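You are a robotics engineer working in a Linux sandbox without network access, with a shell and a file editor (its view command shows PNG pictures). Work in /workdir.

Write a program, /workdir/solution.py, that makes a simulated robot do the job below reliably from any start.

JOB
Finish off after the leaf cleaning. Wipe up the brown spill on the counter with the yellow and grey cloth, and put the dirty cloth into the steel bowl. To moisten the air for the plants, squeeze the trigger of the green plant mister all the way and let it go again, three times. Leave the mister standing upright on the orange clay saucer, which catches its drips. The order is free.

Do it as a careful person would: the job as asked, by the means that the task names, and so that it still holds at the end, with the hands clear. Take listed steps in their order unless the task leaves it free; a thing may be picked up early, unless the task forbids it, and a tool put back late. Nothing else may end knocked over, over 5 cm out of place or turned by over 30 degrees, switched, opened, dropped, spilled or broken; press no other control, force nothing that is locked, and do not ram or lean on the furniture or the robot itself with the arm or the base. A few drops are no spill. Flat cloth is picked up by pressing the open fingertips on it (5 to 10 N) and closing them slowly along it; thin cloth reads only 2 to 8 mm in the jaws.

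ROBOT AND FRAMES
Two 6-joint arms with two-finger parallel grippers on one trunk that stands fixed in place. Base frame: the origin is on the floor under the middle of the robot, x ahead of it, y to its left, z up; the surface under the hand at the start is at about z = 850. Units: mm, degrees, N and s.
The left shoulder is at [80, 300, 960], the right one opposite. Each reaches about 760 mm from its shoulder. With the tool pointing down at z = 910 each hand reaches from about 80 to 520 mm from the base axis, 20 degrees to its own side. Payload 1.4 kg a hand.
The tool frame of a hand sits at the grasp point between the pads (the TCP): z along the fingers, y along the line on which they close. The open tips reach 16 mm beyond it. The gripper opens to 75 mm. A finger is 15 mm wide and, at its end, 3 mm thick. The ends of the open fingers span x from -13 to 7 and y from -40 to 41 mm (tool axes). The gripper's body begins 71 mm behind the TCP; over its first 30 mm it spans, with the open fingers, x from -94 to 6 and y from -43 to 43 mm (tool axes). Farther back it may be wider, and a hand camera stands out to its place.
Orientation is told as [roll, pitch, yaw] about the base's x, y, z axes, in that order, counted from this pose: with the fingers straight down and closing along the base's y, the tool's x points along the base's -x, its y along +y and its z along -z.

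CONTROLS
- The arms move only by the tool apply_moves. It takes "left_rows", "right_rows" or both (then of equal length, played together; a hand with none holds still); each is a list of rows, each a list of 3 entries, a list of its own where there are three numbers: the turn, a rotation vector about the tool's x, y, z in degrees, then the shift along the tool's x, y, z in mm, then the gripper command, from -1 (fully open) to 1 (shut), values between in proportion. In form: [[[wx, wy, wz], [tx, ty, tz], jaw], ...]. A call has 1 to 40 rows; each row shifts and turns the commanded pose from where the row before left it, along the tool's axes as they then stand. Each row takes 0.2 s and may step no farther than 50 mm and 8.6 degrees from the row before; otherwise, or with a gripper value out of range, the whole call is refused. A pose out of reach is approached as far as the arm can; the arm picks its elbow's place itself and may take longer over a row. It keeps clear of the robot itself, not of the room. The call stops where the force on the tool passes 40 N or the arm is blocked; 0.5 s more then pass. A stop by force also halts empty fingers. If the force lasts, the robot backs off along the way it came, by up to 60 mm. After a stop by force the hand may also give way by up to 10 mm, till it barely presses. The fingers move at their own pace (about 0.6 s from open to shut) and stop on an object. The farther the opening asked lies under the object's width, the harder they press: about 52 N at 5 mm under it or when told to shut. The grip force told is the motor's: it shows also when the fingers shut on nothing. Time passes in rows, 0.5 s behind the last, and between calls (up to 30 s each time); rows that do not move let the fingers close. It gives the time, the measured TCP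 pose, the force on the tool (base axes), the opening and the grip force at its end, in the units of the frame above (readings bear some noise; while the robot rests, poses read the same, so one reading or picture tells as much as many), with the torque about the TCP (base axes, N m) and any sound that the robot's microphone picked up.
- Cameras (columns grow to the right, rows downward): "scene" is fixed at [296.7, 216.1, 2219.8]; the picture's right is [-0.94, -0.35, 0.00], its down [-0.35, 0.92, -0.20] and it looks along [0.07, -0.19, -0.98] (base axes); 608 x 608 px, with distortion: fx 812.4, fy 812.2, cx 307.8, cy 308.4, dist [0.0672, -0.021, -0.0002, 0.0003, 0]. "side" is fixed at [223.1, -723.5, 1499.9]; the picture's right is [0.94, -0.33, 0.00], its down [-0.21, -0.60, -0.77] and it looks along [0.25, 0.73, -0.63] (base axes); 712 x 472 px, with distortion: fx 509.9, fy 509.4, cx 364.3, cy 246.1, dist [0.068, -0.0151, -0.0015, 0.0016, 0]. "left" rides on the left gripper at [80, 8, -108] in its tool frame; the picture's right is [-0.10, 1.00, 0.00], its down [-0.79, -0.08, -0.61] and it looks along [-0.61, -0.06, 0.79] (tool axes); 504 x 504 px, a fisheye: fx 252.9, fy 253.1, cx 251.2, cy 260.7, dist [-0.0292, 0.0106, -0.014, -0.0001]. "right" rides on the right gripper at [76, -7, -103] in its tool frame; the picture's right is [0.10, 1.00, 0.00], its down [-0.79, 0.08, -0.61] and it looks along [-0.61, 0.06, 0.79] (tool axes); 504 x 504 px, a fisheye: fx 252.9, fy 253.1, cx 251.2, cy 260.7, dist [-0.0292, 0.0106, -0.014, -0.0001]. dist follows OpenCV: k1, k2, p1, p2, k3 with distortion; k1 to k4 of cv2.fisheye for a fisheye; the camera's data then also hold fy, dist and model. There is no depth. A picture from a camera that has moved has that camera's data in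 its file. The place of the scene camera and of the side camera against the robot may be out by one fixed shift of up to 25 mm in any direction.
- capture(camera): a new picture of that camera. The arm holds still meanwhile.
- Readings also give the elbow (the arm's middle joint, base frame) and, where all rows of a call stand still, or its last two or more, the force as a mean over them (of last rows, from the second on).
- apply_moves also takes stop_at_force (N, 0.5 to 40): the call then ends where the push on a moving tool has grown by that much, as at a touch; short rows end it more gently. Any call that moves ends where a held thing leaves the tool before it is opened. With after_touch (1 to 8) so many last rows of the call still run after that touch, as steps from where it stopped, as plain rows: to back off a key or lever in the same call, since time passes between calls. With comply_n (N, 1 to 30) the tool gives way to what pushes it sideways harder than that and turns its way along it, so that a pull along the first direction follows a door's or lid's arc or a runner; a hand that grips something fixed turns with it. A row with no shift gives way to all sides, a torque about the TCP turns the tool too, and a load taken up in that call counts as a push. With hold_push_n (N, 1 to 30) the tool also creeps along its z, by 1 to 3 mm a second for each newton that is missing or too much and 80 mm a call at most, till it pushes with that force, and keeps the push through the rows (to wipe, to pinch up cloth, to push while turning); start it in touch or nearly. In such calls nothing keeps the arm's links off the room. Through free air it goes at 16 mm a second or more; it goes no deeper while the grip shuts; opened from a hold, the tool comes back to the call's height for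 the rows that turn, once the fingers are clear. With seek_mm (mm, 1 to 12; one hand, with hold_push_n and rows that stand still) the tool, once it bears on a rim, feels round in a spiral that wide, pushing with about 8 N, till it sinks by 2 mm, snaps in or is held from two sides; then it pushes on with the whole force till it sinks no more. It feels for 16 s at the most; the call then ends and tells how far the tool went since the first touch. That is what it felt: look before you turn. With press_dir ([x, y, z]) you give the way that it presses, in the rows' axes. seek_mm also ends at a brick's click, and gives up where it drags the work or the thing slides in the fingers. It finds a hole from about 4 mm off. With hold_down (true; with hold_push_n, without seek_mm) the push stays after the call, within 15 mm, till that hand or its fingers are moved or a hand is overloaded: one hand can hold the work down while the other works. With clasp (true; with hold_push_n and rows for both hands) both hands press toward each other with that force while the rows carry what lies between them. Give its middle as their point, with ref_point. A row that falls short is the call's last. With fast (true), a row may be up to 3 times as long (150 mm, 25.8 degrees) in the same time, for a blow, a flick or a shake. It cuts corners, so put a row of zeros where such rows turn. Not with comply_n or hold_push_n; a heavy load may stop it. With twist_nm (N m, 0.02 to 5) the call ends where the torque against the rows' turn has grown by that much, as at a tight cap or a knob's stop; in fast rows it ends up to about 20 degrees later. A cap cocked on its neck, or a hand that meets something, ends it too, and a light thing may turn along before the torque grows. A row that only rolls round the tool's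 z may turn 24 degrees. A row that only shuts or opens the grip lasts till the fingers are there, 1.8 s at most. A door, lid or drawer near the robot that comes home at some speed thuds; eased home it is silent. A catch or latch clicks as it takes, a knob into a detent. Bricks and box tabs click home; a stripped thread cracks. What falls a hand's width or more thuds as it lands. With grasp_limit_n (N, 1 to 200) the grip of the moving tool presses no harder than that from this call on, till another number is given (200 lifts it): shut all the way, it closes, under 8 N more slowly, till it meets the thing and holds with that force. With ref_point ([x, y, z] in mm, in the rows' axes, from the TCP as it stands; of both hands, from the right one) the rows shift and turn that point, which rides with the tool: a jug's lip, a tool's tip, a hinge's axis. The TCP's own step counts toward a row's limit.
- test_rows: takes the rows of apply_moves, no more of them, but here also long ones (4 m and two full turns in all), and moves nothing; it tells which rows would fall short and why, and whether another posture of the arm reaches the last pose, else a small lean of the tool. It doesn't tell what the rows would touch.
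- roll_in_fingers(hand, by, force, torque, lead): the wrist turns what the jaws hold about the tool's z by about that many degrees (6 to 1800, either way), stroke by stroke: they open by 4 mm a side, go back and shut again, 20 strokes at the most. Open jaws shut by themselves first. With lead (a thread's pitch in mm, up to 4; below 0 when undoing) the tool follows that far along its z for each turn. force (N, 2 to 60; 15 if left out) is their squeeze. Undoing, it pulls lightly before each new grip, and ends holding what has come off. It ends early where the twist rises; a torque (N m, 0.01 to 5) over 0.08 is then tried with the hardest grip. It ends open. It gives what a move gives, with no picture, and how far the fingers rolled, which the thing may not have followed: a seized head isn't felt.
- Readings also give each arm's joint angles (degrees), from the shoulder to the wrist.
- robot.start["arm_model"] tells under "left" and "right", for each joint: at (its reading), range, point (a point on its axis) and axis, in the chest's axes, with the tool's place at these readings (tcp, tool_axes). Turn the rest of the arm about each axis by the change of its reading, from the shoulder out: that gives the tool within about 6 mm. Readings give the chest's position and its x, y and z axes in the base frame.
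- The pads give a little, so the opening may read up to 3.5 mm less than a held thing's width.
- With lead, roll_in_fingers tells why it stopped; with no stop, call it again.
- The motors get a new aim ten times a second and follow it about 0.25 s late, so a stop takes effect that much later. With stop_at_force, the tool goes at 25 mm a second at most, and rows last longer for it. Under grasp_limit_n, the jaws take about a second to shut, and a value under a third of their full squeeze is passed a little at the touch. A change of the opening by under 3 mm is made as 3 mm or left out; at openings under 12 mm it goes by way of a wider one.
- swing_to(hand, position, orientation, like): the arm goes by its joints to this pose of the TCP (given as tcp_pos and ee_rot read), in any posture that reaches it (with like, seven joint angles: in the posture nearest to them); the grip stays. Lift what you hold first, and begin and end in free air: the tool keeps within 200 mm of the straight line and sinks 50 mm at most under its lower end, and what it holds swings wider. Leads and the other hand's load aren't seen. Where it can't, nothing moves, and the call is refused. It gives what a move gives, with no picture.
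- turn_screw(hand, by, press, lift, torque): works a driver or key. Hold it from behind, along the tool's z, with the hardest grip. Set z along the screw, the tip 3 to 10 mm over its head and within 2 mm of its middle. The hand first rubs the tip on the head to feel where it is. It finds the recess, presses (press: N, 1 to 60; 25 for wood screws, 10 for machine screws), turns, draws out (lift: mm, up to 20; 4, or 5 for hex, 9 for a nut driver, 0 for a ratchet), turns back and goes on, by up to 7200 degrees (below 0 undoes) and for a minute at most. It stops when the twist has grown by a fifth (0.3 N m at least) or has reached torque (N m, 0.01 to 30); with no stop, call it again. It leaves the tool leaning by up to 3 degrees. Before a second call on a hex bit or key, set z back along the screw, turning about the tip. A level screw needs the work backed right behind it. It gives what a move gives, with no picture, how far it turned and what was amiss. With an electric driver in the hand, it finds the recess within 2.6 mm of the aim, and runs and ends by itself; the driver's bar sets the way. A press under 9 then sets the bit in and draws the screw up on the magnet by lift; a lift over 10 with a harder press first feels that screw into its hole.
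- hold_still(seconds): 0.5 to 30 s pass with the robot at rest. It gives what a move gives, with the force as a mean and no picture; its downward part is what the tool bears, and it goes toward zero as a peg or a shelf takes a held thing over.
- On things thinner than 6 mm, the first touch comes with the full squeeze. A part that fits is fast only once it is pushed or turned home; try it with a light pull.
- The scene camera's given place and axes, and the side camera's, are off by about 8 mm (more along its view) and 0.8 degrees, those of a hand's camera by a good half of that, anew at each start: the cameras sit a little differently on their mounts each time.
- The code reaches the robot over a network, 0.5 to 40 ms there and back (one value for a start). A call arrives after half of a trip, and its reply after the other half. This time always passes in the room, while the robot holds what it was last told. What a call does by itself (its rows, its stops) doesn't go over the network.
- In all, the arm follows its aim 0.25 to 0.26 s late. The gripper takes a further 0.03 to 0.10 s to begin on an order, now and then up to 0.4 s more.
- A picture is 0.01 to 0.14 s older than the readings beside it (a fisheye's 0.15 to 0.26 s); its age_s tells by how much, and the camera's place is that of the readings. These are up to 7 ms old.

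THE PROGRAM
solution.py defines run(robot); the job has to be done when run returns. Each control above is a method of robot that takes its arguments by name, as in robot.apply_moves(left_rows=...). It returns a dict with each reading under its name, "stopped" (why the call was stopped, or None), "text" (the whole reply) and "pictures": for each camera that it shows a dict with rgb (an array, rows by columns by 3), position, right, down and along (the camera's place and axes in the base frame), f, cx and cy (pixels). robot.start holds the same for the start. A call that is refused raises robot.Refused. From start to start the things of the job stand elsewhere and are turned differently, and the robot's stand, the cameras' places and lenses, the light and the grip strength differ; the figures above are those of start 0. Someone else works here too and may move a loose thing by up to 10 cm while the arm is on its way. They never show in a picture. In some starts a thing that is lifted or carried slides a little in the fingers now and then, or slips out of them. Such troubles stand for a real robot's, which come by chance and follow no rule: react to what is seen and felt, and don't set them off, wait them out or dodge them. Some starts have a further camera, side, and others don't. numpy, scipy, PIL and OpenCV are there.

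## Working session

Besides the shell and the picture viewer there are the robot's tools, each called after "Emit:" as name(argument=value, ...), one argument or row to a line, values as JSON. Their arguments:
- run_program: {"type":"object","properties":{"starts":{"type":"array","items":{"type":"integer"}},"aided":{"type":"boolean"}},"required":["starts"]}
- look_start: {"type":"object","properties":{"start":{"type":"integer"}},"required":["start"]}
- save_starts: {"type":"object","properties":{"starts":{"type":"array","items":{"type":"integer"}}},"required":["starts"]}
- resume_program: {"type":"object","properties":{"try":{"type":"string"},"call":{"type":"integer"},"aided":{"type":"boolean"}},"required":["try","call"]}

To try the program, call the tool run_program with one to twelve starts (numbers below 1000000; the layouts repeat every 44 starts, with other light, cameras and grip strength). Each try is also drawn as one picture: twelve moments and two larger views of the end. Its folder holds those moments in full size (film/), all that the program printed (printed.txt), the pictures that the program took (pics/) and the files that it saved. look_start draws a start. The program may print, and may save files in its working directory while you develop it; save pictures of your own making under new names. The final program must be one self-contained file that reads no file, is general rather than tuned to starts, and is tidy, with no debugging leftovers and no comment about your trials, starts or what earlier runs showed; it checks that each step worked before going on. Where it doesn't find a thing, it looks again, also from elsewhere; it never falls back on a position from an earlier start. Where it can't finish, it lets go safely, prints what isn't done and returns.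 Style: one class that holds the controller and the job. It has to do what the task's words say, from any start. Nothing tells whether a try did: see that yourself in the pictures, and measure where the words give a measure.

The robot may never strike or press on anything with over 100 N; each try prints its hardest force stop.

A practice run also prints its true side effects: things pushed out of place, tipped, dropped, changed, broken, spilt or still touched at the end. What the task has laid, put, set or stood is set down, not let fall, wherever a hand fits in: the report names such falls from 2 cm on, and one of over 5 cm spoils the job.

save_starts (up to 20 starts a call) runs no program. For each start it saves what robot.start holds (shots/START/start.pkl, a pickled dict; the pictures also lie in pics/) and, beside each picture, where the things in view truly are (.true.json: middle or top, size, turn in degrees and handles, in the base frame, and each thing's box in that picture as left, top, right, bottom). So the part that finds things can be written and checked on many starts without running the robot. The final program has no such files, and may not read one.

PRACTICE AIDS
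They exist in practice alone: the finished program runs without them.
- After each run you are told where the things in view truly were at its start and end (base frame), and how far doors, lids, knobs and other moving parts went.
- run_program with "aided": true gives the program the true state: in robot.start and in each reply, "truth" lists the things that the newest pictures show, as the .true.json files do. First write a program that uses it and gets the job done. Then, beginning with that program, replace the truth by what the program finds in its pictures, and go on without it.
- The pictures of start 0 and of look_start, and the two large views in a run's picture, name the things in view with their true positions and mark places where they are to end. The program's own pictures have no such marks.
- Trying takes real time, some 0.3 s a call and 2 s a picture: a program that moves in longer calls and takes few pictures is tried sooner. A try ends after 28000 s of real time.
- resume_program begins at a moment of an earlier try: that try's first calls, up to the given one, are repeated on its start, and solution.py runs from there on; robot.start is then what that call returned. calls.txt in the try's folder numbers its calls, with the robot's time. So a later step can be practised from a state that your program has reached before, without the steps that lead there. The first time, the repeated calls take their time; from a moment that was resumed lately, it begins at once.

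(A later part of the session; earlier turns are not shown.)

```bash
cd /workdir && cat src/50_arm.py
```

```text
    # ------------------------------------------------------------ the arm's shape

    def joints(self, hand, pose):
        """A point on each joint's axis and the axes for one tool pose or many, and about how many mm are to spare."""
        position, axes = pose
        ahead = axes[..., 2]
        wrist = position - axes @ WRIST_TO_TCP
        outward = self.unit((wrist - self.base[hand]) * LEVEL)
        side = np.cross(UP, outward)
        link = self.unit(ahead - side * self.dot(ahead, side))
        shoulder, bend = self.base[hand] + SHOULDER_OFFSET * outward, wrist - WRIST_LINK * link
        line = self.unit(bend - shoulder)
        span = self.dot(bend - shoulder, line)
        part = (UPPER_ARM ** 2 - FOREARM ** 2 + span ** 2) / (2 * span)
        elbow = shoulder + part * line + np.sqrt(np.maximum(UPPER_ARM ** 2 - part ** 2, 0)) * np.cross(line, side)
        forearm = self.unit(bend - elbow)
        nod = np.degrees(np.arctan2(self.dot(np.cross(forearm, link), side), self.dot(forearm, link))) - 13.8
        sway = np.degrees(np.arcsin(np.clip(self.dot(ahead, side), -1, 1)))
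        roll = np.degrees(np.arctan2(self.dot(axes[..., 0], side), self.dot(axes[..., 1], side)))
        slack = UPPER_ARM + FOREARM - span
        spare = np.min([slack, 3 * slack - 11, self.dot(bend - shoulder, outward) - 20, span - 150,
                        2 * (88 - abs(nod)), 2 * (80 - abs(sway)), 2 * (115 - abs(roll))], axis=0)
        return (np.array(np.broadcast_arrays(self.base[hand], shoulder, elbow, bend, wrist, wrist)),
                np.array(np.broadcast_arrays(UP, side, side, side, np.cross(link, side), ahead)), spare[..., 0])

    def jacobian(self, hand, pose):
        """The tool's shift (mm) and turn (radians) for a radian of each joint."""
        points, axes, _ = self.joints(hand, pose)
        return np.hstack([np.cross(axes, pose[0] - points), axes]).T

    def joint_way(self, hand, start, goal):
        """How far each joint turns between two poses near each other."""
        twist = np.r_[goal[0] - start[0], np.radians(self.turn_vector(goal[1] @ start[1].T))]
        weights = np.array([1, 1, 1, 200, 200, 200])
        jacobian = self.jacobian(hand, goal) * weights[:, None]
        return np.linalg.solve(jacobian.T @ jacobian + 400 * np.eye(6), jacobian.T @ (twist * weights))

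    @staticmethod
    def from_post(points, foot, radius, height):
        """Distances from an upright cylinder."""
        beside = np.linalg.norm((points - foot)[..., :2], axis=-1) - radius
        beyond = points[..., 2] - foot[2] - height
        return np.hypot(np.maximum(beside, 0), np.maximum(beyond, 0)) + np.minimum(np.maximum(beside, beyond), 0)

    def from_bowl(self, points):
        """Distances from the bowl's wall."""
        radius, height = np.linalg.norm((points - self.bowl)[..., :2], axis=-1), points[..., 2] - COUNTER - BOWL_HEIGHT
        return np.where(height > 0, np.hypot(radius - BOWL_RADIUS, height),
                        abs(np.hypot(radius, 0.95 * height) - BOWL_RADIUS))

    def from_mister(self, points):
        """Distances from the mister's bottle and from the box round its head and trigger."""
        foot, axes = self.mister
        beyond = abs((points - foot) @ axes - [8, 0, 180]) - [50, 15, 45]
        head = np.linalg.norm(np.maximum(beyond, 0), axis=-1) + np.minimum(beyond.max(-1), 0)
        return np.minimum(head, self.from_post(points, foot, BOTTLE_RADIUS, 130))

    def from_leaves(self, points):
        cells = (points[..., :2] - PLAN[0, 0]) / PLAN_STEP
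        beyond = abs(points[..., 2] - COUNTER - LEAF_HEIGHT) - LEAF_SPREAD
        return np.hypot(self.sample(self.leaves, cells[..., ::-1]), np.maximum(beyond, 0))

    def stretch(self, start, end, shares):
        """Positions and axes at these shares of the straight way between two poses."""
        return (start[0] + np.outer(shares, end[0] - start[0]),
                self.turn(np.outer(shares, self.turn_vector(end[1] @ start[1].T))) @ start[1])

    def between(self, poses, step, turn=7.0):
        """Poses along the straight lines through the given ones, without the first."""
        filled = []
        for start, end in zip(poses, poses[1:]):
            angle = np.linalg.norm(self.turn_vector(end[1] @ start[1].T))
            count = int(np.ceil(max(1, np.linalg.norm(end[0] - start[0]) / step, angle / turn)))
            filled += zip(*self.stretch(start, end, np.arange(1, count + 1) / count))
        return filled

    def trace(self, poses):
        """Positions and axes close together along a path."""
        pieces = [self.stretch(start, end, np.linspace(0, 1, 13)) for start, end in zip(poses, poses[1:] or poses)]
        return tuple(np.concatenate(part) for part in zip(*pieces))

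    def room(self, hand, path, with_mister=True):
        """At each pose of a traced path, how far the arm keeps from the counter, from the things and from its limits."""
        positions, axes = path
        joints, _, spare = self.joints(hand, path)
        shares = np.linspace(0, 1, 9)[1:, None, None]
        points = np.concatenate([*(a + shares * (b - a) for a, b in zip(joints[1:4], joints[2:5])),
                                 positions + np.einsum('pij,bj->bpi', axes, HAND_BALLS[:, :3])])
        over_counter = (points[..., 0] > 250) & (np.linalg.norm(points - positions, axis=-1) > 75)
        gaps = [np.where(over_counter, points[..., 2] - COUNTER, 500)]
        if self.bowl is not None:
            gaps.append(self.from_bowl(points))
        if self.saucer is not None:
            gaps.append(self.from_post(points, self.saucer, SAUCER_RADIUS, SAUCER_HEIGHT))
        if self.leaves is not None:
            gaps.append(self.from_leaves(points))
        if self.mister is not None and with_mister:
            gaps.append(self.from_mister(points))
        gaps = np.min(gaps, axis=0) - np.r_[ARM_RADII, HAND_BALLS[:, 3]][:, None]
        return np.minimum(gaps.min(0), 10 + 2 * spare)

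    def ease(self, hand, poses, with_mister=True, enough=30):
        """The least room along a path, in mm up to enough."""
        return min(enough, self.room(hand, self.trace(poses), with_mister).min())

    @staticmethod
    def tightness(room):
        """A smooth cost that grows wherever the room gets less than about 30 mm."""
        return 6 * np.log(np.exp(-5.0) + np.exp(-room / 6).mean())

    # ------------------------------------------------------------------- moving

    def pose(self, hand):
        return self.readings[hand + '_tcp_pos'] + self.offset[hand], self.attitude(*self.readings[hand + '_ee_rot'])

    def lag(self, hand):
        return np.linalg.norm(self.command[hand][0] - self.pose(hand)[0])

    def send(self, hand, commands, openings):
        rows = [[self.turn_vector(axes.T @ next_axes).tolist(), (axes.T @ (next_position - position)).tolist(),
                 float(np.clip(1 - 2 * opening / FULL_OPENING, -1, 1))]
                for (position, axes), (next_position, next_axes), opening
                in zip([self.command[hand], *commands], commands, openings)]
        reply = self.robot.apply_moves(**{hand + '_rows': rows})
        self.readings.update(reply)
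        self.command[hand], self.opening[hand] = commands[-1], openings[-1]
        return reply

    def play(self, hand, commands, openings=None):
        """Send the hand through these commanded poses, a row each; returns the last reply."""
        openings = [self.opening[hand]] * len(commands) if openings is None else openings
        for first in range(0, len(commands), 40):
            reply = self.send(hand, commands[first:first + 40], openings[first:first + 40])
            if reply['stopped'] or 'out of reach' in reply['text']:
                self.resync(hand, reply['stopped'] or '')
                break
        return reply

    def resync(self, hand, stop):
        """Take it that the hand is told to be where it has come to rest."""
        self.trim[hand][:] = 0
        if self.load[hand] < 1 or 'left the tool' in stop:
            self.load[hand] = 0.0
        if stop and self.load[hand]:
            # A stop lets the arm sink under its load, perhaps onto something, so the load is taken up again first.
            position, axes = self.command[hand] = self.pose(hand)
            commands = self.between([(position, axes), self.aim(hand, (position + 10 * UP, axes))], 25)
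            self.send(hand, commands, [self.opening[hand]] * len(commands))
        self.command[hand] = self.aim(hand, self.pose(hand))

    def aim(self, hand, pose, sliding=np.zeros(6)):
        """The command that brings the soft arm to a pose, against its load and its joints' friction."""
        points, axes, _ = self.joints(hand, pose)
        angles = self.trim[hand] + self.load[hand] * SOFTNESS * self.jacobian(hand, pose)[2] + STICKING * sliding
        position, tool = pose
        for point, axis, angle in zip(points[::-1], axes[::-1], angles[::-1]):
            spin = self.turn(np.degrees(angle) * axis)
            position, tool = point + spin @ (position - point), spin @ tool
        return position, tool

    def reachable(self, hand, pose):
        """The pose, drawn in as far as it takes to keep the elbow a little bent."""
        points, _, _ = self.joints(hand, pose)
        span = points[3] - points[1]
        return pose[0] - max(0, np.linalg.norm(span) - LONGEST_SPAN) * self.unit(span), pose[1]

    def move(self, hand, *poses, step=40):
        """Take the hand along straight lines through the poses; tells whether it went unhindered."""
        path = [self.pose(hand), *(self.reachable(hand, pose) for pose in self.between([self.pose(hand), *poses], 60, 20))]
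        sliding = np.clip(self.joint_way(hand, path[-2], path[-1]) / np.radians(0.15), -1, 1)
        commands = [self.command[hand], *(self.aim(hand, pose) for pose in path[1:-1]), self.aim(hand, path[-1], sliding)]
        return not self.play(hand, self.between(commands, step))['stopped']

    def learn_trim(self, hand, pose):
        """Correct the next commands for how far the hand has come to rest from this pose."""
        rest = self.joint_way(hand, self.pose(hand), self.reachable(hand, pose))
        self.trim[hand] += 0.7 * rest / max(1, abs(rest).max() / 0.025)

    def settle(self, hand, pose, within=1.5, tries=4, step=40):
        """Move to a pose and correct what is left."""
        pose = self.reachable(hand, pose)
        for _ in range(tries):
            if not self.move(hand, pose, step=step) or np.linalg.norm(self.pose(hand)[0] - pose[0]) < within:
                return
            self.learn_trim(hand, pose)
            if self.lag(hand) > LONGEST_LAG:
                return

    def set_opening(self, hand, opening, rows=1, rest=0):
        """Open or shut the fingers on the spot; tells whether that went unhindered."""
        openings = [*np.linspace(self.opening[hand], opening, rows + 1)[1:], *[opening] * rest]
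        return not self.play(hand, [self.command[hand]] * len(openings), openings)['stopped']

    def tool_pose(self, position, tilt, yaw):
        """The tool leaning by tilt from straight down, its fingers pointing toward yaw."""
        return np.array(position, float), self.attitude(0, -tilt, yaw)

    @staticmethod
    def yaw_of(axes):
        return np.degrees(np.arctan2(-axes[0, 1], axes[1, 1]))

    @staticmethod
    def tilt_of(axes):
        return np.degrees(np.arccos(np.clip(-axes[2, 2], -1, 1)))

    def bearing(self, hand, place):
        return np.degrees(np.arctan2(*(place[:2] - self.base[hand][:2])[::-1]))

    def parking(self, hand):
        yaw = 15 if hand == LEFT else -40
        place = self.base[hand] + self.turn(yaw * UP) @ [260, 0, 0]
        return self.tool_pose([*place[:2], COUNTER + 230], 50, yaw)

    def follow(self, hand, way, step=40):
        """Go along a way leg by leg, with a look after each; tells whether nothing came between."""
        poses = self.between([self.pose(hand), *way], step, 15)
        for leg in np.array_split(np.arange(len(poses)), np.ceil(len(poses) / 6)):
            if not self.move(hand, *(poses[i] for i in leg), step=step) or self.things_moved():
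                return False
            if self.load[hand]:
                self.learn_trim(hand, poses[leg[-1]])
        return True

    def clear_way(self, hand, goal):
        """Poses that take the empty hand to a goal, clear of things."""
        def above(pose, height, back):
            yaw, tilt = self.yaw_of(pose[1]), self.tilt_of(pose[1])
            place = pose[0] - self.turn(yaw * UP) @ [back, 0, 0]
            return self.tool_pose([*place[:2], max(place[2], COUNTER + height)], np.clip(tilt, 0.7 * height - 85, 70), yaw)

        start = self.pose(hand)
        ways = [[goal]] + [[above(start, height, leave), above(goal, height, arrive), goal]
                           for height, leave, arrive in itertools.product((150, 210, 270), (0, 60), (0, 60))]
        ways += [[above(goal, height, arrive), goal] for height in (150, 210, 270) for arrive in (0, 60)]

        def cost(way):
            length = sum(np.linalg.norm(b[0] - a[0]) for a, b in zip([start, *way], way))
            return self.tightness(self.room(hand, self.trace([start, *way]))) + 0.005 * length

        way = min(ways, key=cost)
        if self.ease(hand, [start, *way]) < min(5, self.ease(hand, [start]), self.ease(hand, [goal])) - 8:
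            raise Unfinished(f'the {hand} hand has no clear way')
        self.trim[hand][:] = 0
        return way

    def travel(self, hand, goal):
        if not self.move(hand, *self.clear_way(hand, goal)):
            raise Unfinished(f'the {hand} hand met something on its way')

    def park(self, hand):
        position, axes = self.pose(hand)
        if np.linalg.norm(position - self.parking(hand)[0]) > 25:
            if position[2] < COUNTER + 100:
                raised = self.tool_pose([*position[:2], COUNTER + 150], max(self.tilt_of(axes), 12), self.yaw_of(axes))
                self.move(hand, raised, step=25)
            self.travel(hand, self.parking(hand))

    def shift_frame(self, hand, shift):
        """Learn that the hand is that far from where it was thought; the other one is taken to be alike till it is known."""
        self.placed.add(hand)
        for each in HANDS:
            if each == hand or each not in self.placed:
                self.offset[each] = self.offset[each] + shift
                self.base[each] = self.base[each] + shift
                self.command[each] = (self.command[each][0] + shift, self.command[each][1])

    @staticmethod
    def other(hand):
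        return RIGHT if hand == LEFT else LEFT

    # ------------------------------------------------------------------ looking

    def look(self, camera):
        if camera in HANDS:
            # A hand's picture is older than its readings, so the arm has to be at rest for a while.
            self.readings.update(self.robot.hold_still(seconds=0.5))
        return self.take_in(camera, self.robot.capture(camera=camera))

    def take_in(self, camera, reply):
        """A camera's picture from a reply, placed in the frame that things are kept in."""
        pic = dict(reply['pictures'][camera])
        pic['position'] = np.array(pic['position'], float)
        if camera in HANDS:
            pic['position'] += self.offset[camera]
            self.correct_mount(camera, pic)
        return pic

    def views(self):
        """Pictures of the counter, from ever more places."""
        yield self.look('scene')
        for hand in HANDS:
            self.park(hand)
        yield self.look('scene')
        if 'side' in self.robot.start['pictures']:
            yield self.look('side')
        for hand, yaw in ((LEFT, -30), (RIGHT, 30)):
            self.travel(hand, self.tool_pose(self.base[hand] + self.turn(yaw * UP) @ [330, 0, 220], 50, yaw))
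            pic = self.look(hand)
            self.park(hand)
            yield pic

    def refresh(self, pic, *names):
        """Update those of these things that the picture shows; returns the others."""
        missing = []
        for name in names:
            found = getattr(self, 'find_' + name)(pic)
            if found is None:
                missing.append(name)
            else:
                setattr(self, name, found)
        return missing

    def survey(self, *names):
        """Find these things anew, and on the way whatever else stands about."""
        for pic in self.views():
            if pic.get('model') != 'fisheye':
                self.refresh(pic, *{'bowl', 'saucer', 'mister'}.difference(names))
            names = self.refresh(pic, *names)
            if not names:
                return
        raise Unfinished('could not find the ' + ' and the '.join(names))

    def things_moved(self):
        """Look from above; tells whether the bowl, the saucer or the standing mister is somewhere else now."""
        def places():
            return [self.bowl, self.saucer, None if self.mister is None else self.collar(self.mister)]

        before, mister = places(), self.mister
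        self.refresh(self.look('scene'), 'bowl', 'saucer', *(['mister'] if self.hold is None else []))
        shifts = [0 if old is None else np.linalg.norm(new - old) for old, new in zip(before, places())]
        note('   shifts', np.round(shifts))
        if mister is not None and shifts[2] < 15:
            self.mister = mister
        return max(shifts) >= 15

    def correct_mount(self, hand, pic):
        """Place a hand's camera by the open fingers that it sees."""
        position, axes = self.pose(hand)
        camera_axes = np.array([pic['right'], pic['down'], pic['along']]).T
        fingers, block = self.finger_parts(FULL_OPENING)
        layers = [(-pic['rgb'].mean(2), fingers), (None, block)]
        for shift in itertools.product((0, -8, 8), repeat=2):
            if self.mount_share[hand] > 0.95 or self.readings[hand + '_opening'] < FULL_OPENING - 1.5:
                break
            (origin, seen), share, _ = self.fit_model(pic, layers, (position + camera_axes[:, :2] @ shift, axes),
                                                      [4, 4, 4, 0.4, 0.4, 0.4], [12, 6, 3, 2])
            if share > max(0.6, self.mount_share[hand]):
                self.mount[hand] = (seen.T @ (pic['position'] - origin), seen.T @ camera_axes)
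                self.mount_share[hand] = share
        if hand in self.mount:
            pic['position'] = position + axes @ self.mount[hand][0]
            pic['right'], pic['down'], pic['along'] = (axes @ self.mount[hand][1]).T
```

```bash
cd /workdir && cat src/60_mister.py
```

```text
    # --------------------------------------------------------------- the mister

    def search_mister(self, pic, green):
        """Roughly where a hand's camera shows the mister, some way from its last known place."""
        body, label, _ = self.mister_parts()
        evidence = np.clip(green / np.percentile(pic['rgb'][..., 1], 80) / 0.06 - 1.3, -1, 1).astype(np.float32)
        foot, axes = self.mister
        ahead = self.unit((foot - pic['position']) * LEVEL)
        ways = np.array([np.cross(UP, ahead), UP])
        for reach, depths in ((70, (-40, -20, 0, 20, 40)), (12, (-10, 0, 10))):
            foot = max((self.match_model(pic, [(None, label), (evidence, body)], (foot + depth * ahead, axes), ways, reach)
                        for depth in depths), key=lambda match: match[0])[2][0]
        return foot

    def sight_mister(self, hand):
        """The mister's pose as the hand's camera shows it near its last known place, or None."""
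        pic = self.look(hand)
        green = self.greenness(pic['rgb'])
        body, label, head = self.mister_parts()
        position, axes = self.pose(hand)
        hidden = [part @ axes.T + position for part in sum(self.finger_parts(self.readings[hand + '_opening']), [])]
        middle = np.array([0, 0, 150.0])
        layers = [(green, [part - middle for part in body]), (None, [part - middle for part in label + head])]
        feet = [self.mister[0], *(self.mister[0] + 12 * np.vstack([axes.T, -axes.T]))]
        if np.linalg.norm(self.collar(self.mister) - position) > 80:
            feet.insert(0, self.search_mister(pic, green))
        fits = []
        for foot in feet:
            fits.append(self.fit_model(pic, layers, (foot + self.mister[1] @ middle, self.mister[1]),
                                       [15, 15, 15, 5, 5, 3], [16, 10, 6, 3, 2], hidden))
            if fits[-1][1] > 0.85:
                break
        (origin, axes), share, strength = max(fits, key=lambda fit: fit[1])
        self.dbg = (pic, share, strength, (origin - axes @ middle, axes), hidden)
        return (origin - axes @ middle, axes) if share > 0.6 and axes[2, 2] > 0.95 else None

    def grip_on(self, mister, yaw, place, back=0.0):
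        """Tool pose for a grip from the side at this yaw against the mister, or that far before it."""
        foot, axes = mister
        forward, height, rise = place
        tool = axes @ self.attitude(0, -90 - rise, yaw)
        return foot + axes @ ([forward, 0, height] - self.turn(yaw * UP) @ [back, 0, 0]) - tool @ EDGE_POINT, tool

    def grip_room(self, hand, mister, yaw, place, back=STAND_OFF):
        return self.ease(hand, [self.grip_on(mister, yaw, place, each) for each in (back, 0)], with_mister=False)

    def choose_grip(self, hand, mister, place):
        """The merit and the yaw against the mister of this hand's best grip."""
        return max((self.grip_room(hand, mister, side + skew, place) - 0.7 * abs(skew), side + skew)
                   for side in (-90, 90) for skew in (-12, -6, 0, 6, 12))

    @staticmethod
    def collar(mister):
        return mister[0] + 160 * mister[1][:, 2]

    def adopt(self, hand, seen):
        """Set the hand's frame by the mister, which it sees where it is known to stand."""
        shift = self.collar(self.mister) - self.collar(seen)
        self.shift_frame(hand, shift)
        self.mister = seen[0] + shift, seen[1]

    def approach_mister(self, hand, yaw, place, opening, daring):
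        """Bring the fingers to just before the mister; tells whether it was found there, with the room foreseen.

        daring: by how many mm more than usual the room may turn out less.
        """
        self.opening[hand] = FULL_OPENING
        least_room = min(self.grip_room(hand, self.mister, yaw, place) - 6, 14) - daring
        if not self.follow(hand, self.clear_way(hand, self.grip_on(self.mister, yaw, place, STAND_OFF))):
            return False
        seen = self.sight_mister(hand)
        if seen is None or np.linalg.norm(self.collar(seen) - self.collar(self.mister)) > 70:
            return False
        self.adopt(hand, seen)
        self.opening[hand] = opening
        for back in (62, 32):
            if self.grip_room(hand, self.mister, yaw, place, back) < least_room:
                return False
            self.settle(hand, self.grip_on(self.mister, yaw, place, back), within=2.5, tries=3, step=20)
            seen = self.sight_mister(hand)
            if seen is None or np.linalg.norm(self.collar(seen) - self.collar(self.mister)) > 18:
                return False
            self.adopt(hand, seen)
        return not self.things_moved()

    def enclose_mister(self, hand, yaw, place):
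        """Set the fingers on both sides of the collar, their sloping upper edge at the height of the trigger's knee."""
        for attempt in range(6):
            position = self.pose(hand)[0]
            goal = self.grip_on(self.mister, yaw, place)
            sink, aside, deeper = (position - goal[0]) @ goal[1]
            if abs(aside) < 3.5 and abs(sink) < 5 and abs(deeper) < 6 and abs(0.83 * deeper - sink) < 2.2 + 0.3 * attempt:
                return True
            if deeper < -15:
                self.settle(hand, self.grip_on(self.mister, yaw, place, 12), within=2, tries=3, step=10)
            self.settle(hand, goal, within=1.5, tries=2, step=8)
            seen = self.sight_mister(hand)
            if seen is None or np.linalg.norm(self.collar(seen) - self.collar(self.mister)) > 8:
                return False
            self.adopt(hand, seen)
        return False

    def withdraw(self, hand):
        """Draw the fingers back from the mister."""
        position, axes = self.pose(hand)
        self.move(hand, *self.way_out((position, axes)), step=15)

    def way_out(self, pose):
        position, axes = pose
        ahead = self.unit(axes[:, 2] * LEVEL)
        return [(position - back * ahead + rise * UP, axes) for back, rise in ((12, 0), (42, 22), (52, 85))]

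    def squeeze(self, hand):
        """Pull the trigger and let it go; tells whether it went all the way."""
        position, axes = self.command[hand]
        # The hand follows the trigger, so that the bottle stays where it stands.
        commands = [(position - 7 * share * self.mister[1][:, 0], axes) for share in np.linspace(0, 1, 5)]
        openings = np.linspace(FULL_OPENING, 30, 5)
        shut, back = [1, 2, 3, 4, 4, 4, 4, 4], [3, 2, 1, 0, 0, 0, 0]
        reply = self.play(hand, [commands[i] for i in shut], openings[shut])
        note('   squeezed', reply[hand + '_opening'], reply[hand + '_gripper_force'])
        self.play(hand, [commands[i] for i in back], openings[back])
        return 'click' in reply['text'] or (44 < reply[hand + '_opening'] < 53 and reply[hand + '_gripper_force'] > 15)

    def await_mister(self, hand):
        """Look till the mister no longer rocks; tells whether it was seen standing."""
        for _ in range(5):
            seen = self.sight_mister(hand)
            if seen is None:
                return False
            if seen[1][:, 2] @ self.mister[1][:, 2] > np.cos(np.radians(2.5)):
                self.mister = seen
                return True
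            self.robot.hold_still(seconds=2)
        return False

    def mist(self):
        for attempt in range(8):
            if self.squeezes == SQUEEZES:
                return
            self.survey('mister')
            (merit, yaw), hand = max(((self.choose_grip(each, self.mister, TRIGGER_GRIP), each) for each in (LEFT, RIGHT)),
                                     key=lambda choice: choice[0][0] + 15 * (choice[1] == LEFT))
            if merit < -20:
                raise Unfinished('the trigger is out of reach')
            self.park(self.other(hand))
            if not self.approach_mister(hand, yaw, TRIGGER_GRIP, FULL_OPENING, 5 * attempt):
                self.back_away(hand)
                continue
            while self.squeezes < SQUEEZES and self.enclose_mister(hand, yaw, TRIGGER_GRIP) and self.squeeze(hand):
                self.squeezes += 1
                if not self.await_mister(hand):
                    break
            self.withdraw(hand)
        if self.squeezes < SQUEEZES:
            raise Unfinished(f'the trigger was squeezed only {self.squeezes} times')

    def back_away(self, hand):
        if np.linalg.norm(self.pose(hand)[0] - self.collar(self.mister)) < 90:
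            self.withdraw(hand)

    def held_at(self, hold, foot, yaw, lean=0):
        """Tool pose that has the held mister with its foot there; hold is its pose in the tool frame."""
        tool = self.attitude(0, -90, yaw)
        tipped = self.turn(-lean * tool[:, 1])
        tool = tipped @ self.turn(np.degrees(np.cross(tool @ hold[1][:, 2], self.vertical))) @ tool
        return foot + 160 * tipped[:, 2] + 33 * np.sin(np.radians(lean)) * UP - tool @ self.collar(hold), tool

    def planned_hold(self, yaw, place):
        position, axes = self.grip_on((np.zeros(3), np.eye(3)), yaw, place)
        return -position @ axes, axes.T

    def stance_pose(self, hand, hold, spot, stance, height=0.0):
        """Tool pose with the mister on or over a spot; a stance is a yaw, how far short of the spot, and a lean."""
        yaw, short, lean = stance
        return self.held_at(hold, spot - short * self.unit((spot - self.base[hand]) * LEVEL) + height * UP, yaw, lean)

    def stance_merit(self, hand, hold, spot, stance):
        over, down = (self.stance_pose(hand, hold, spot, stance, height) for height in (CARRY_HEIGHT - SAUCER_FLOOR, 0))
        room = self.ease(hand, [over, down, *self.way_out(down)], with_mister=False, enough=27)
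        return room - 0.4 * stance[1] - 0.7 * stance[2] - 0.03 * abs(stance[0])

    def stances(self, hand, hold, spot):
        """Merits and stances with which the held mister can be stood on a spot and let go, best first."""
        choices = [max((self.stance_merit(hand, hold, spot, (yaw, *stretch)), (yaw, *stretch))
                       for yaw in yaws for stretch in STRETCHES)
                   for yaws in self.bearing(hand, spot) + np.arange(-70, 71, 10).reshape(5, 3)]
        return [choice for choice in sorted(choices, reverse=True) if choice[0] >= max(choices)[0] - 12]

    def carry_way(self, hand, hold, spot, stances):
        """The best way to over this spot, no higher than the bowl makes it: its least room, its stance and its poses."""
        start = self.pose(hand)
        first = np.r_[(start[0] + start[1] @ self.collar(hold))[:2], 0, self.yaw_of(start[1]), 0]
        scale = np.array([20, 20, 20, 10, 5])

        def poses(values, end):
            return [*(self.held_at(hold, [x, y, COUNTER + height], yaw, lean)
                      for x, y, height, yaw, lean in values.reshape(3, 5) * scale), end]

        def room(way):
            path = self.trace([start, *way])
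            bottle = path[0] + path[1] @ (hold[0] + 100 * hold[1][:, 2])
            passing = self.from_post(bottle, self.bowl, BOWL_RADIUS, 200) - BOTTLE_RADIUS
            return np.minimum(passing, self.room(hand, path, with_mister=False)), path[0]

        def cost(values, end):
            gaps, positions = room(poses(values, end))
            _, _, heights, yaws, leans = (values.reshape(3, 5) * scale).T
            return (self.tightness(gaps) + 0.02 * np.linalg.norm(np.diff(positions, axis=0), axis=1).sum()
                    + 0.03 * heights.sum() + 0.1 * leans.sum() + 0.002 * (np.diff(np.r_[first[3], yaws]) ** 2).sum())

        bounds = np.array([(300, 900), (-500, 300), (CARRY_HEIGHT, 120), (-90, 90), (0, 14)]) / scale[:, None]
        ways = []
        for (merit, stance), height in itertools.product(stances[:3], (CARRY_HEIGHT, 110)):
            end = self.stance_pose(hand, hold, spot, stance, COUNTER + CARRY_HEIGHT - spot[2])
            guess = first + np.outer([0.1, 0.5, 0.9], np.r_[spot[:2], 0, stance[0], stance[2]] - first)
            guess[:, 2] = height
            best = optimize.minimize(cost, (guess / scale).ravel(), (end,), 'L-BFGS-B', bounds=np.tile(bounds, (3, 1)),
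                                     options={'maxiter': 15, 'eps': 0.02})
            way = poses(best.x, end)
            ways.append((merit - best.fun, room(way)[0].min(), stance, way))
        return max(ways, key=lambda way: way[0])[1:]

    def gripping(self, hand):
        return 17 < self.readings[hand + '_opening'] < 34

    def check_hold(self, hand):
        """Look how the mister sits in the fingers now; tells whether it was seen."""
        position, axes = self.pose(hand)
        if self.hold is not None:
            self.mister = position + axes @ self.hold[0], axes @ self.hold[1]
        seen = self.sight_mister(hand)
        if seen is not None:
            position, axes = self.pose(hand)
            self.mister, self.hold = seen, (axes.T @ (seen[0] - position), axes.T @ seen[1])
        return seen is not None

    def bear(self, hand, weight, pose, step=12):
        self.load[hand] = weight
        return self.move(hand, pose, step=step)

    def lift_mister(self, hand):
        """Shut the fingers on the collar and take the weight; tells whether the mister is held."""
        self.set_opening(hand, 0, rows=5, rest=3)
        if not (self.gripping(hand) and self.check_hold(hand)):
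            return False
        position, axes = self.pose(hand)
        self.vertical = self.mister[1][:, 2]
        self.bear(hand, MISTER_WEIGHT, (position, axes))
        self.settle(hand, (position + CARRY_HEIGHT * UP, axes), within=3, tries=3, step=16)
        return self.gripping(hand)

    def stand_mister(self, hand, goal):
        """Lower the mister till something bears it; tells whether that was at the height it should be."""
        self.settle(hand, (goal[0] + 8 * UP, goal[1]), within=3, tries=2, step=14)
        self.trim[hand][:] = 0
        self.bear(hand, 0.0, goal, step=7)
        note('   too high by', self.pose(hand)[0] - goal[0])
        return self.pose(hand)[0][2] < goal[0][2] + 13

    def let_go_mister(self, hand):
        """Open the fingers, lower them till the head no longer rests on them, and draw them back."""
        self.trim[hand][:] = 0
        self.bear(hand, 0.0, self.pose(hand), step=8)
        self.set_opening(hand, self.readings[hand + '_opening'] - 5)
        self.set_opening(hand, COLLAR_OPENING, rows=4, rest=2)
        for _ in range(6):
            if not self.check_hold(hand):
                break
            too_high = (EDGE_POINT - self.hold[0]) @ self.hold[1][:, 2] - COLLAR_GRIPS[0][1]
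            if too_high < 4:
                break
            position, axes = self.pose(hand)
            self.settle(hand, (position - (too_high + 2) * UP, axes), within=3, tries=2, step=8)
        self.hold = None
        self.withdraw(hand)

    def spoilt_hold(self, hand, first_hold, spot):
        """Whether the mister has slid in the fingers so far that a new grip serves much better at this spot."""
        if np.linalg.norm(self.collar(self.hold) - self.collar(first_hold)) < 7:
            return False
        merit, first_merit = (self.stances(hand, hold, spot)[0][0] for hold in (self.hold, first_hold))
        return merit < min(first_merit - 10, 0)

    def carry_mister(self, hand, first_hold, staging=None):
        """Carry the held mister to the saucer, or to a staging spot and its stance, and stand it there."""
        stance = None
        for _ in range(12):
            self.check_hold(hand)
            if not self.gripping(hand):
                return
            pic = self.look('scene')
            self.refresh(pic, 'saucer', 'bowl')
            self.place_by_head(hand, pic)
            spot = self.saucer + SAUCER_FLOOR * UP
            if staging is None and first_hold is not None and self.spoilt_hold(hand, first_hold, spot):
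                staging, stance = self.staging_place(hand, self.hold, hand), None
            spot, stances = (spot, self.stances(hand, self.hold, spot)) if staging is None else (staging[0], [(30, staging[1])])
            note('   stances', [(round(m), np.round(s)) for m, s in stances])
            distance = np.inf
            if stance and (staging or self.stance_merit(hand, self.hold, spot, stance) > stances[0][0] - 7):
                over = self.stance_pose(hand, self.hold, spot, stance, COUNTER + CARRY_HEIGHT - spot[2])
                distance = np.linalg.norm((self.reachable(hand, over)[0] - self.pose(hand)[0])[:2])
            if distance > 30:
                _, stance, way = self.carry_way(hand, self.hold, spot, stances)
                self.follow(hand, way, step=20)
                continue
            if distance < (6 if self.lag(hand) < LONGEST_LAG else 10):
                if self.stand_mister(hand, self.stance_pose(hand, self.hold, spot, stance)):
                    return
                self.load[hand] = MISTER_WEIGHT
            self.settle(hand, over, within=3, tries=3, step=20)
        if self.gripping(hand):
            self.stand_aside(hand)

    def stand_aside(self, hand):
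        """Stand the held mister on the counter where it is, or beside the saucer toward the middle of the counter."""
        position, axes = self.pose(hand)
        foot, yaw = (position + axes @ self.collar(self.hold)) * LEVEL + COUNTER * UP, self.yaw_of(axes)
        if np.linalg.norm(foot - self.saucer) < SAUCER_RADIUS + 50:
            feet = [self.saucer + self.turn(angle * UP) @ [SAUCER_RADIUS + 50, 0, 0] for angle in range(60, 181, 20)]
            foot = max(feet, key=lambda spot: min(self.ease(hand, [self.held_at(self.hold, spot, yaw)], with_mister=False),
                                                  np.linalg.norm(spot - self.bowl) - BOWL_RADIUS - 40))
            self.bear(hand, MISTER_WEIGHT, self.held_at(self.hold, foot + CARRY_HEIGHT * UP, yaw))
        self.stand_mister(hand, self.held_at(self.hold, foot, yaw))

    def place_by_head(self, hand, pic):
        """Set the hand's frame by the held mister's head, where this picture from above shows it."""
        axes = self.turn(np.degrees(np.cross(self.vertical, UP))) @ self.mister[1]
        foot = self.collar(self.mister) - 160 * axes[:, 2]
        _, share, pose = self.match_mister(pic, (foot, axes), 14, head_only=True)
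        note('   head', '%.2f' % share, pose[0] - foot)
        if share > 0.5:
            self.shift_frame(hand, pose[0] - foot)
            self.mister = self.mister[0] + pose[0] - foot, self.mister[1]

    def staging_place(self, hand, hold, taker):
        """A spot and a stance where this hand can stand the mister so that the taker gets a good grip on it."""
        choices = []
        for x, y, yaw in itertools.product(range(590, 750, 30), range(-120, 130, 30), range(-30, 31, 15)):
            foot = np.array([x, y, COUNTER])
            gaps = [np.linalg.norm(foot - self.saucer) - SAUCER_RADIUS, np.linalg.norm(foot - self.bowl) - BOWL_RADIUS]
            if self.cloth is not None:
                gaps.append(np.linalg.norm(self.cloth - foot[:2], axis=1).min() - 25)
            if self.spill is not None:
                gaps.append(np.linalg.norm(PLAN[self.spill] - foot[:2], axis=1).min())
            pose = self.held_at(hold, foot, yaw)
            merit = min(min(gaps) - 40, 2 * self.joints(hand, pose)[2])
            if merit > 10:
                merit = min(merit, self.ease(hand, [pose, *self.way_out(pose)], with_mister=False),
                            *(self.choose_grip(taker, (foot, pose[1] @ hold[1]), place)[0] for place in COLLAR_GRIPS))
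                way = np.linalg.norm((foot - self.mister[0])[:2])
                choices.append((merit - 0.02 * way - 0.05 * abs(yaw), foot, (yaw, 0, 0)))
        if not choices:
            raise Unfinished('there is no place to hand the mister over')
        return max(choices, key=lambda choice: choice[0])[1:]

    def on_saucer(self):
        return np.linalg.norm((self.mister[0] - self.saucer)[:2]) < 27

    def plan_placing(self, daring):
        """The next grip on the collar: its hand, yaw and place, and its staging if the other hand is to go on from there."""
        spot, self.vertical = self.saucer + SAUCER_FLOOR * UP, UP
        plans = []
        for hand, place in itertools.product(HANDS, COLLAR_GRIPS):
            taking, yaw = self.choose_grip(hand, self.mister, place)
            helping, helper_yaw = self.choose_grip(self.other(hand), self.mister, COLLAR_GRIPS[0])
            leaving = self.stances(hand, self.planned_hold(yaw, place), spot)[0][0]
            note('   plan', hand, np.round([taking, helping, leaving]))
            plans += [(leaving + min(taking, 25), False, hand, yaw, place),
                      (leaving + min(helping, 25) - 3 - daring, True, self.other(hand), helper_yaw, COLLAR_GRIPS[0])]
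        merit, staged, hand, yaw, place = max(plans)
        if merit < -70:
            raise Unfinished('the mister or the saucer is out of reach')
        return hand, yaw, place, self.staging_place(hand, self.planned_hold(yaw, place), self.other(hand)) if staged else None

    def place_mister(self):
        for attempt in range(10):
            self.survey('mister', 'saucer')
            if self.on_saucer():
                return
            self.refresh(self.look('scene'), 'cloth')
            hand, yaw, place, staging = self.plan_placing(4 * attempt)
            self.park(self.other(hand))
            if not self.approach_mister(hand, yaw, place, COLLAR_OPENING, 4 * attempt):
                self.back_away(hand)
                continue
            if self.enclose_mister(hand, yaw, place) and self.lift_mister(hand):
                self.carry_mister(hand, self.planned_hold(yaw, place) if attempt < 5 else None, staging)
            self.let_go_mister(hand)
            self.park(hand)
        raise Unfinished('the mister is not on the saucer')
```

```bash
cd /workdir && cat src/30_models.py src/40_find.py
```

```text
    # ------------------------------------------------------------------- shapes

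    @classmethod
    def mister_parts(cls):
        """The mister's green parts, its label and its white head: x toward the nozzle, z up from the foot."""
        green = [cls.lathe([(0, 30.5), (3, 33), (33, 33)], 32),
                 cls.lathe([(89, 33), (101, 33), (106, 31.8), (141.5, 12)], 32),
                 cls.lathe([(141.5, 12), (162, 12)]),
                 cls.lathe([(162, 14.5), (181, 14.5)]),
                 cls.lathe([(181, 10.5), (194, 10.5)]),
                 cls.prism([(31, 200), (39, 200), (46, 175), (39.5, 175)], 6),
                 cls.prism([(46, 175), (39.5, 175), (38.5, 155), (43.5, 155)], 6),
                 cls.prism([(44, 205), (57, 205), (57, 221), (44, 221)], 8)]
        label = [cls.lathe([(33, 33), (89, 33)], 32)]
        head = [cls.prism([(43, 203), (43, 221), (39, 223), (-26, 221), (-33, 215), (-37, 200),
                           (-17, 193), (11, 193)], 12),
                cls.prism([(-37, 200), (-40, 185), (-35, 178), (-17, 193)], 12)]
        return green, label, head

    @staticmethod
    def finger_parts(opening):
        """The fingers in the tool frame, and the block that they stand on."""
        fingers = []
        face = opening / 2
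        for side in (-1, 1):
            sections = [[[6, side * face, z], [6, side * (face + thick), z],
                         [back, side * face, z], [back, side * (face + 1), z]]
                        for z, back, thick in FINGER_SECTIONS]
            fingers += [np.array(a + b, float) for a, b in zip(sections, sections[1:])]
        block = np.array(list(itertools.product((-90, 8), (-25 - face, 25 + face), (-35, -70))), float)
        return fingers, [block]

    # ----------------------------------------------------------- finding things

    def plan_view(self, pic, image, height, unseen=0.0):
        """The image laid out on the plan, as if all in it were at this height over the counter."""
        pixels = self.project(pic, np.dstack([PLAN, np.full(PLAN.shape[:2], COUNTER + height)])).astype(np.float32)
        view = cv2.remap(image.astype(np.float32), pixels[..., 0], pixels[..., 1], cv2.INTER_LINEAR)
        view[~self.in_view(pic, pixels)] = unseen
        return view

    def balanced(self, pic):
        """The picture's colours, scaled so that the bare counter has 1 in each."""
        if 'balanced' not in pic:
            rgb = cv2.GaussianBlur(pic['rgb'].astype(np.float32), (0, 0), 0.7)
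            middle = (abs(PLAN[..., 0] - 600) < 230) & (abs(PLAN[..., 1]) < 300)
            colours = self.plan_view(pic, rgb, 0)[middle]
            light = colours.min(1)
            pale = colours[(light >= 0.6 * np.percentile(light, 90)) & (light >= 0.6 * colours.max(1))]
            pic['balanced'] = rgb / np.maximum(np.median(pale, 0) if len(pale) else rgb.mean((0, 1)), 1)
        return pic['balanced']

    @staticmethod
    def greenness(rgb):
        rgb = rgb.astype(np.float32)
        return rgb[..., 1] - 0.9 * rgb[..., 0] - 0.25 * rgb[..., 2]

    @staticmethod
    def blobs(mask, least_area):
        """The connected patches of a plan mask with at least that many square mm, largest first."""
        labels, count = ndimage.label(mask)
        areas = np.bincount(labels.ravel(), minlength=count + 1)[1:] * PLAN_STEP ** 2
        return [labels == 1 + i for i in np.argsort(-areas) if areas[i] >= least_area]

    def find_round(self, pic, image, height, radius, inner, outer):
        """Middle and contrast of the circle where the image is highest just inside against just outside."""
        reach = int((radius + outer[1]) / PLAN_STEP) + 1
        beyond = np.hypot(*np.mgrid[-reach:reach + 1, -reach:reach + 1]) * PLAN_STEP - radius
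        inside, outside = (((beyond >= low) & (beyond <= high)).astype(np.float32) for low, high in (inner, outer))
        score = cv2.filter2D(self.plan_view(pic, image, height), -1, inside / inside.sum() - outside / outside.sum(),
                             borderType=cv2.BORDER_REPLICATE)
        score[PLAN[..., 0] < 300] = 0
        peak = np.unravel_index(np.argmax(score), score.shape)
        top = (score > 0.93 * score[peak]) & (np.linalg.norm(PLAN - PLAN[peak], axis=-1) < 15)
        return np.r_[PLAN[top].mean(0), COUNTER] if top.any() else None, score[peak]

    def find_saucer(self, pic):
        red, green, _ = np.moveaxis(self.balanced(pic), -1, 0)
        orange = np.clip(((red - green) / (red + green + 0.1) - 0.08) / 0.12, 0, 1)
        middle, contrast = self.find_round(pic, orange, SAUCER_HEIGHT, SAUCER_RADIUS, (-12, -1), (1, 12))
        return middle if contrast > 0.35 else None

    def find_bowl(self, pic):
        dark = np.clip((0.8 - self.balanced(pic).max(-1)) / 0.3, 0, 1)
        middle, contrast = self.find_round(pic, dark, BOWL_HEIGHT, BOWL_RADIUS, (-18, -7), (-4, 8))
        return middle if contrast > 0.3 else None

    def match_model(self, pic, layers, pose, ways, reach):
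        """Slide a model along two ways, up to reach pixels, to where the picture speaks most for it.

        layers: from back to front, pairs of evidence (an image from -1 to 1, or None) and convex parts.
        Returns the evidence summed under the model, its mean, and the pose.
        """
        origin, axes = pose
        outlines = [[self.project(pic, part @ axes.T + origin) for part in parts] for _, parts in layers]
        corners = np.vstack(sum(outlines, []))
        low = np.floor(corners.min(0))
        size = np.minimum(np.ceil(corners.max(0) - low).astype(int) + 1, 900)
        canvas = np.zeros(size[::-1], np.uint8)
        for number, group in enumerate(outlines, 1):
            for outline in group:
                hull = cv2.convexHull(((outline - low) * 16).astype(np.int32))
                cv2.fillConvexPoly(canvas, hull, number, shift=4)
        score, area = 0, 1
        for number, (evidence, _) in enumerate(layers, 1):
            if evidence is not None:
                window = cv2.warpAffine(evidence, np.c_[np.eye(2), reach - low], tuple(size + 2 * reach))
                score = score + cv2.matchTemplate(window, (canvas == number).astype(np.float32), cv2.TM_CCORR)
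                area += (canvas == number).sum()
        _, total, _, place = cv2.minMaxLoc(score)
        middle = origin + 120 * axes[:, 2]
        rates = (self.project(pic, middle + ways) - self.project(pic, middle)).T
        return total, total / area, (origin + np.linalg.solve(rates, np.subtract(place, reach)) @ ways, axes)

    def match_mister(self, pic, pose, reach, head_only=False):
        """Match the mister, or just its head and nozzle, in a picture from above."""
        if 'green' not in pic:
            pic['green'] = np.clip((self.greenness(self.balanced(pic)) - 0.02) / 0.12, -1, 1)
            blue = self.balanced(pic)[..., 2]
            around = cv2.medianBlur((100 * np.where(blue < 0.7, 0.95, np.minimum(blue, 2))).astype(np.uint8), 61) / 100
            pic['white'] = np.clip((blue / around - 1.1) / 0.1, -1, 1).astype(np.float32)
        body, label, head = self.mister_parts()
        top = self.prism([(43, 219), (39, 223), (-26, 221), (-31, 217)], 11)
        layers = [(pic['green'], body[:1]), (None, label), (pic['green'], body[1:-1]),
                  (pic['green'], body[-1:]), (None, head), (pic['white'], [top])]
        return self.match_model(pic, layers[3:] if head_only else layers, pose, np.eye(3)[:2], reach)

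    def find_mister(self, pic):
        """Pose of the upright mister in a picture from above, or None."""
        green = self.plan_view(pic, self.greenness(self.balanced(pic)), 100) > 0.1
        matches = [self.match_mister(pic, (np.r_[PLAN[blob].mean(0), COUNTER], self.turn(yaw * UP)), 25)
                   for blob in self.blobs(green, 600)[:3] for yaw in range(0, 360, 12)]
        if not matches:
            return None
        foot, axes = max(matches, key=lambda match: match[0])[2]
        _, share, pose = max((self.match_mister(pic, (foot, self.turn(yaw * UP) @ axes), 5)
                              for yaw in range(-10, 11, 2)), key=lambda match: match[0])
        self.dbg = share
        return pose if share > 0.5 else None

    def find_leaves(self, pic):
        """On the plan, how far each place is from the plants' leaves; None till the mister can be told from them."""
        if self.mister is None:
            return None
        red, green, blue = np.moveaxis(cv2.GaussianBlur(self.balanced(pic), (0, 0), 1.5), -1, 0)
        leafy = self.plan_view(pic, (green > 1.12 * red + 0.01) & (green > 1.03 * blue), LEAF_HEIGHT) > 0.5
        leafy &= np.linalg.norm(PLAN - self.mister[0][:2], axis=-1) > 110
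        leafy = ndimage.binary_opening(ndimage.binary_closing(leafy, iterations=2), iterations=3)
        return ndimage.distance_transform_edt(~leafy) * PLAN_STEP if leafy.any() else None

    def find_cloth(self, pic):
        """Plan points of the cloth's yellow face, or None."""
        red, green, blue = np.moveaxis(self.balanced(pic), -1, 0)
        yellow = (np.minimum(red, green) - blue > 0.15 * green + 0.05) & (green > 0.95 * red) & (red > 0.7 * green)
        patches = self.blobs(self.plan_view(pic, yellow, 10) > 0.5, 2500)
        return PLAN[patches[0]] if patches else None

    def brownness(self, pic):
        """On the plan, how much browner than the bare counter each place is; not a number where it is hidden."""
        red, green, blue = np.moveaxis(self.plan_view(pic, self.balanced(pic), 0), -1, 0)
        warmth = (red - blue) / (red + blue + 0.05)
        redness = (red - green) / (red + green + 0.05)
        plain = (green > 0.4) & (redness > 0.1 * warmth - 0.03) & (redness < 0.5 * warmth + 0.03)
        plain &= (warmth > -0.08) & (warmth < 0.27)
        return np.where(plain, warmth, np.nan)

    def find_spill(self, pic):
        """Plan mask of the spill with the drops round it, or None."""
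        brown = ndimage.binary_opening(self.brownness(pic) > 0.06) & (PLAN[..., 0] > 300)
        patches = self.blobs(ndimage.binary_opening(brown, iterations=3), 900)
        return brown & ndimage.binary_dilation(patches[0], iterations=10) if patches else None
```

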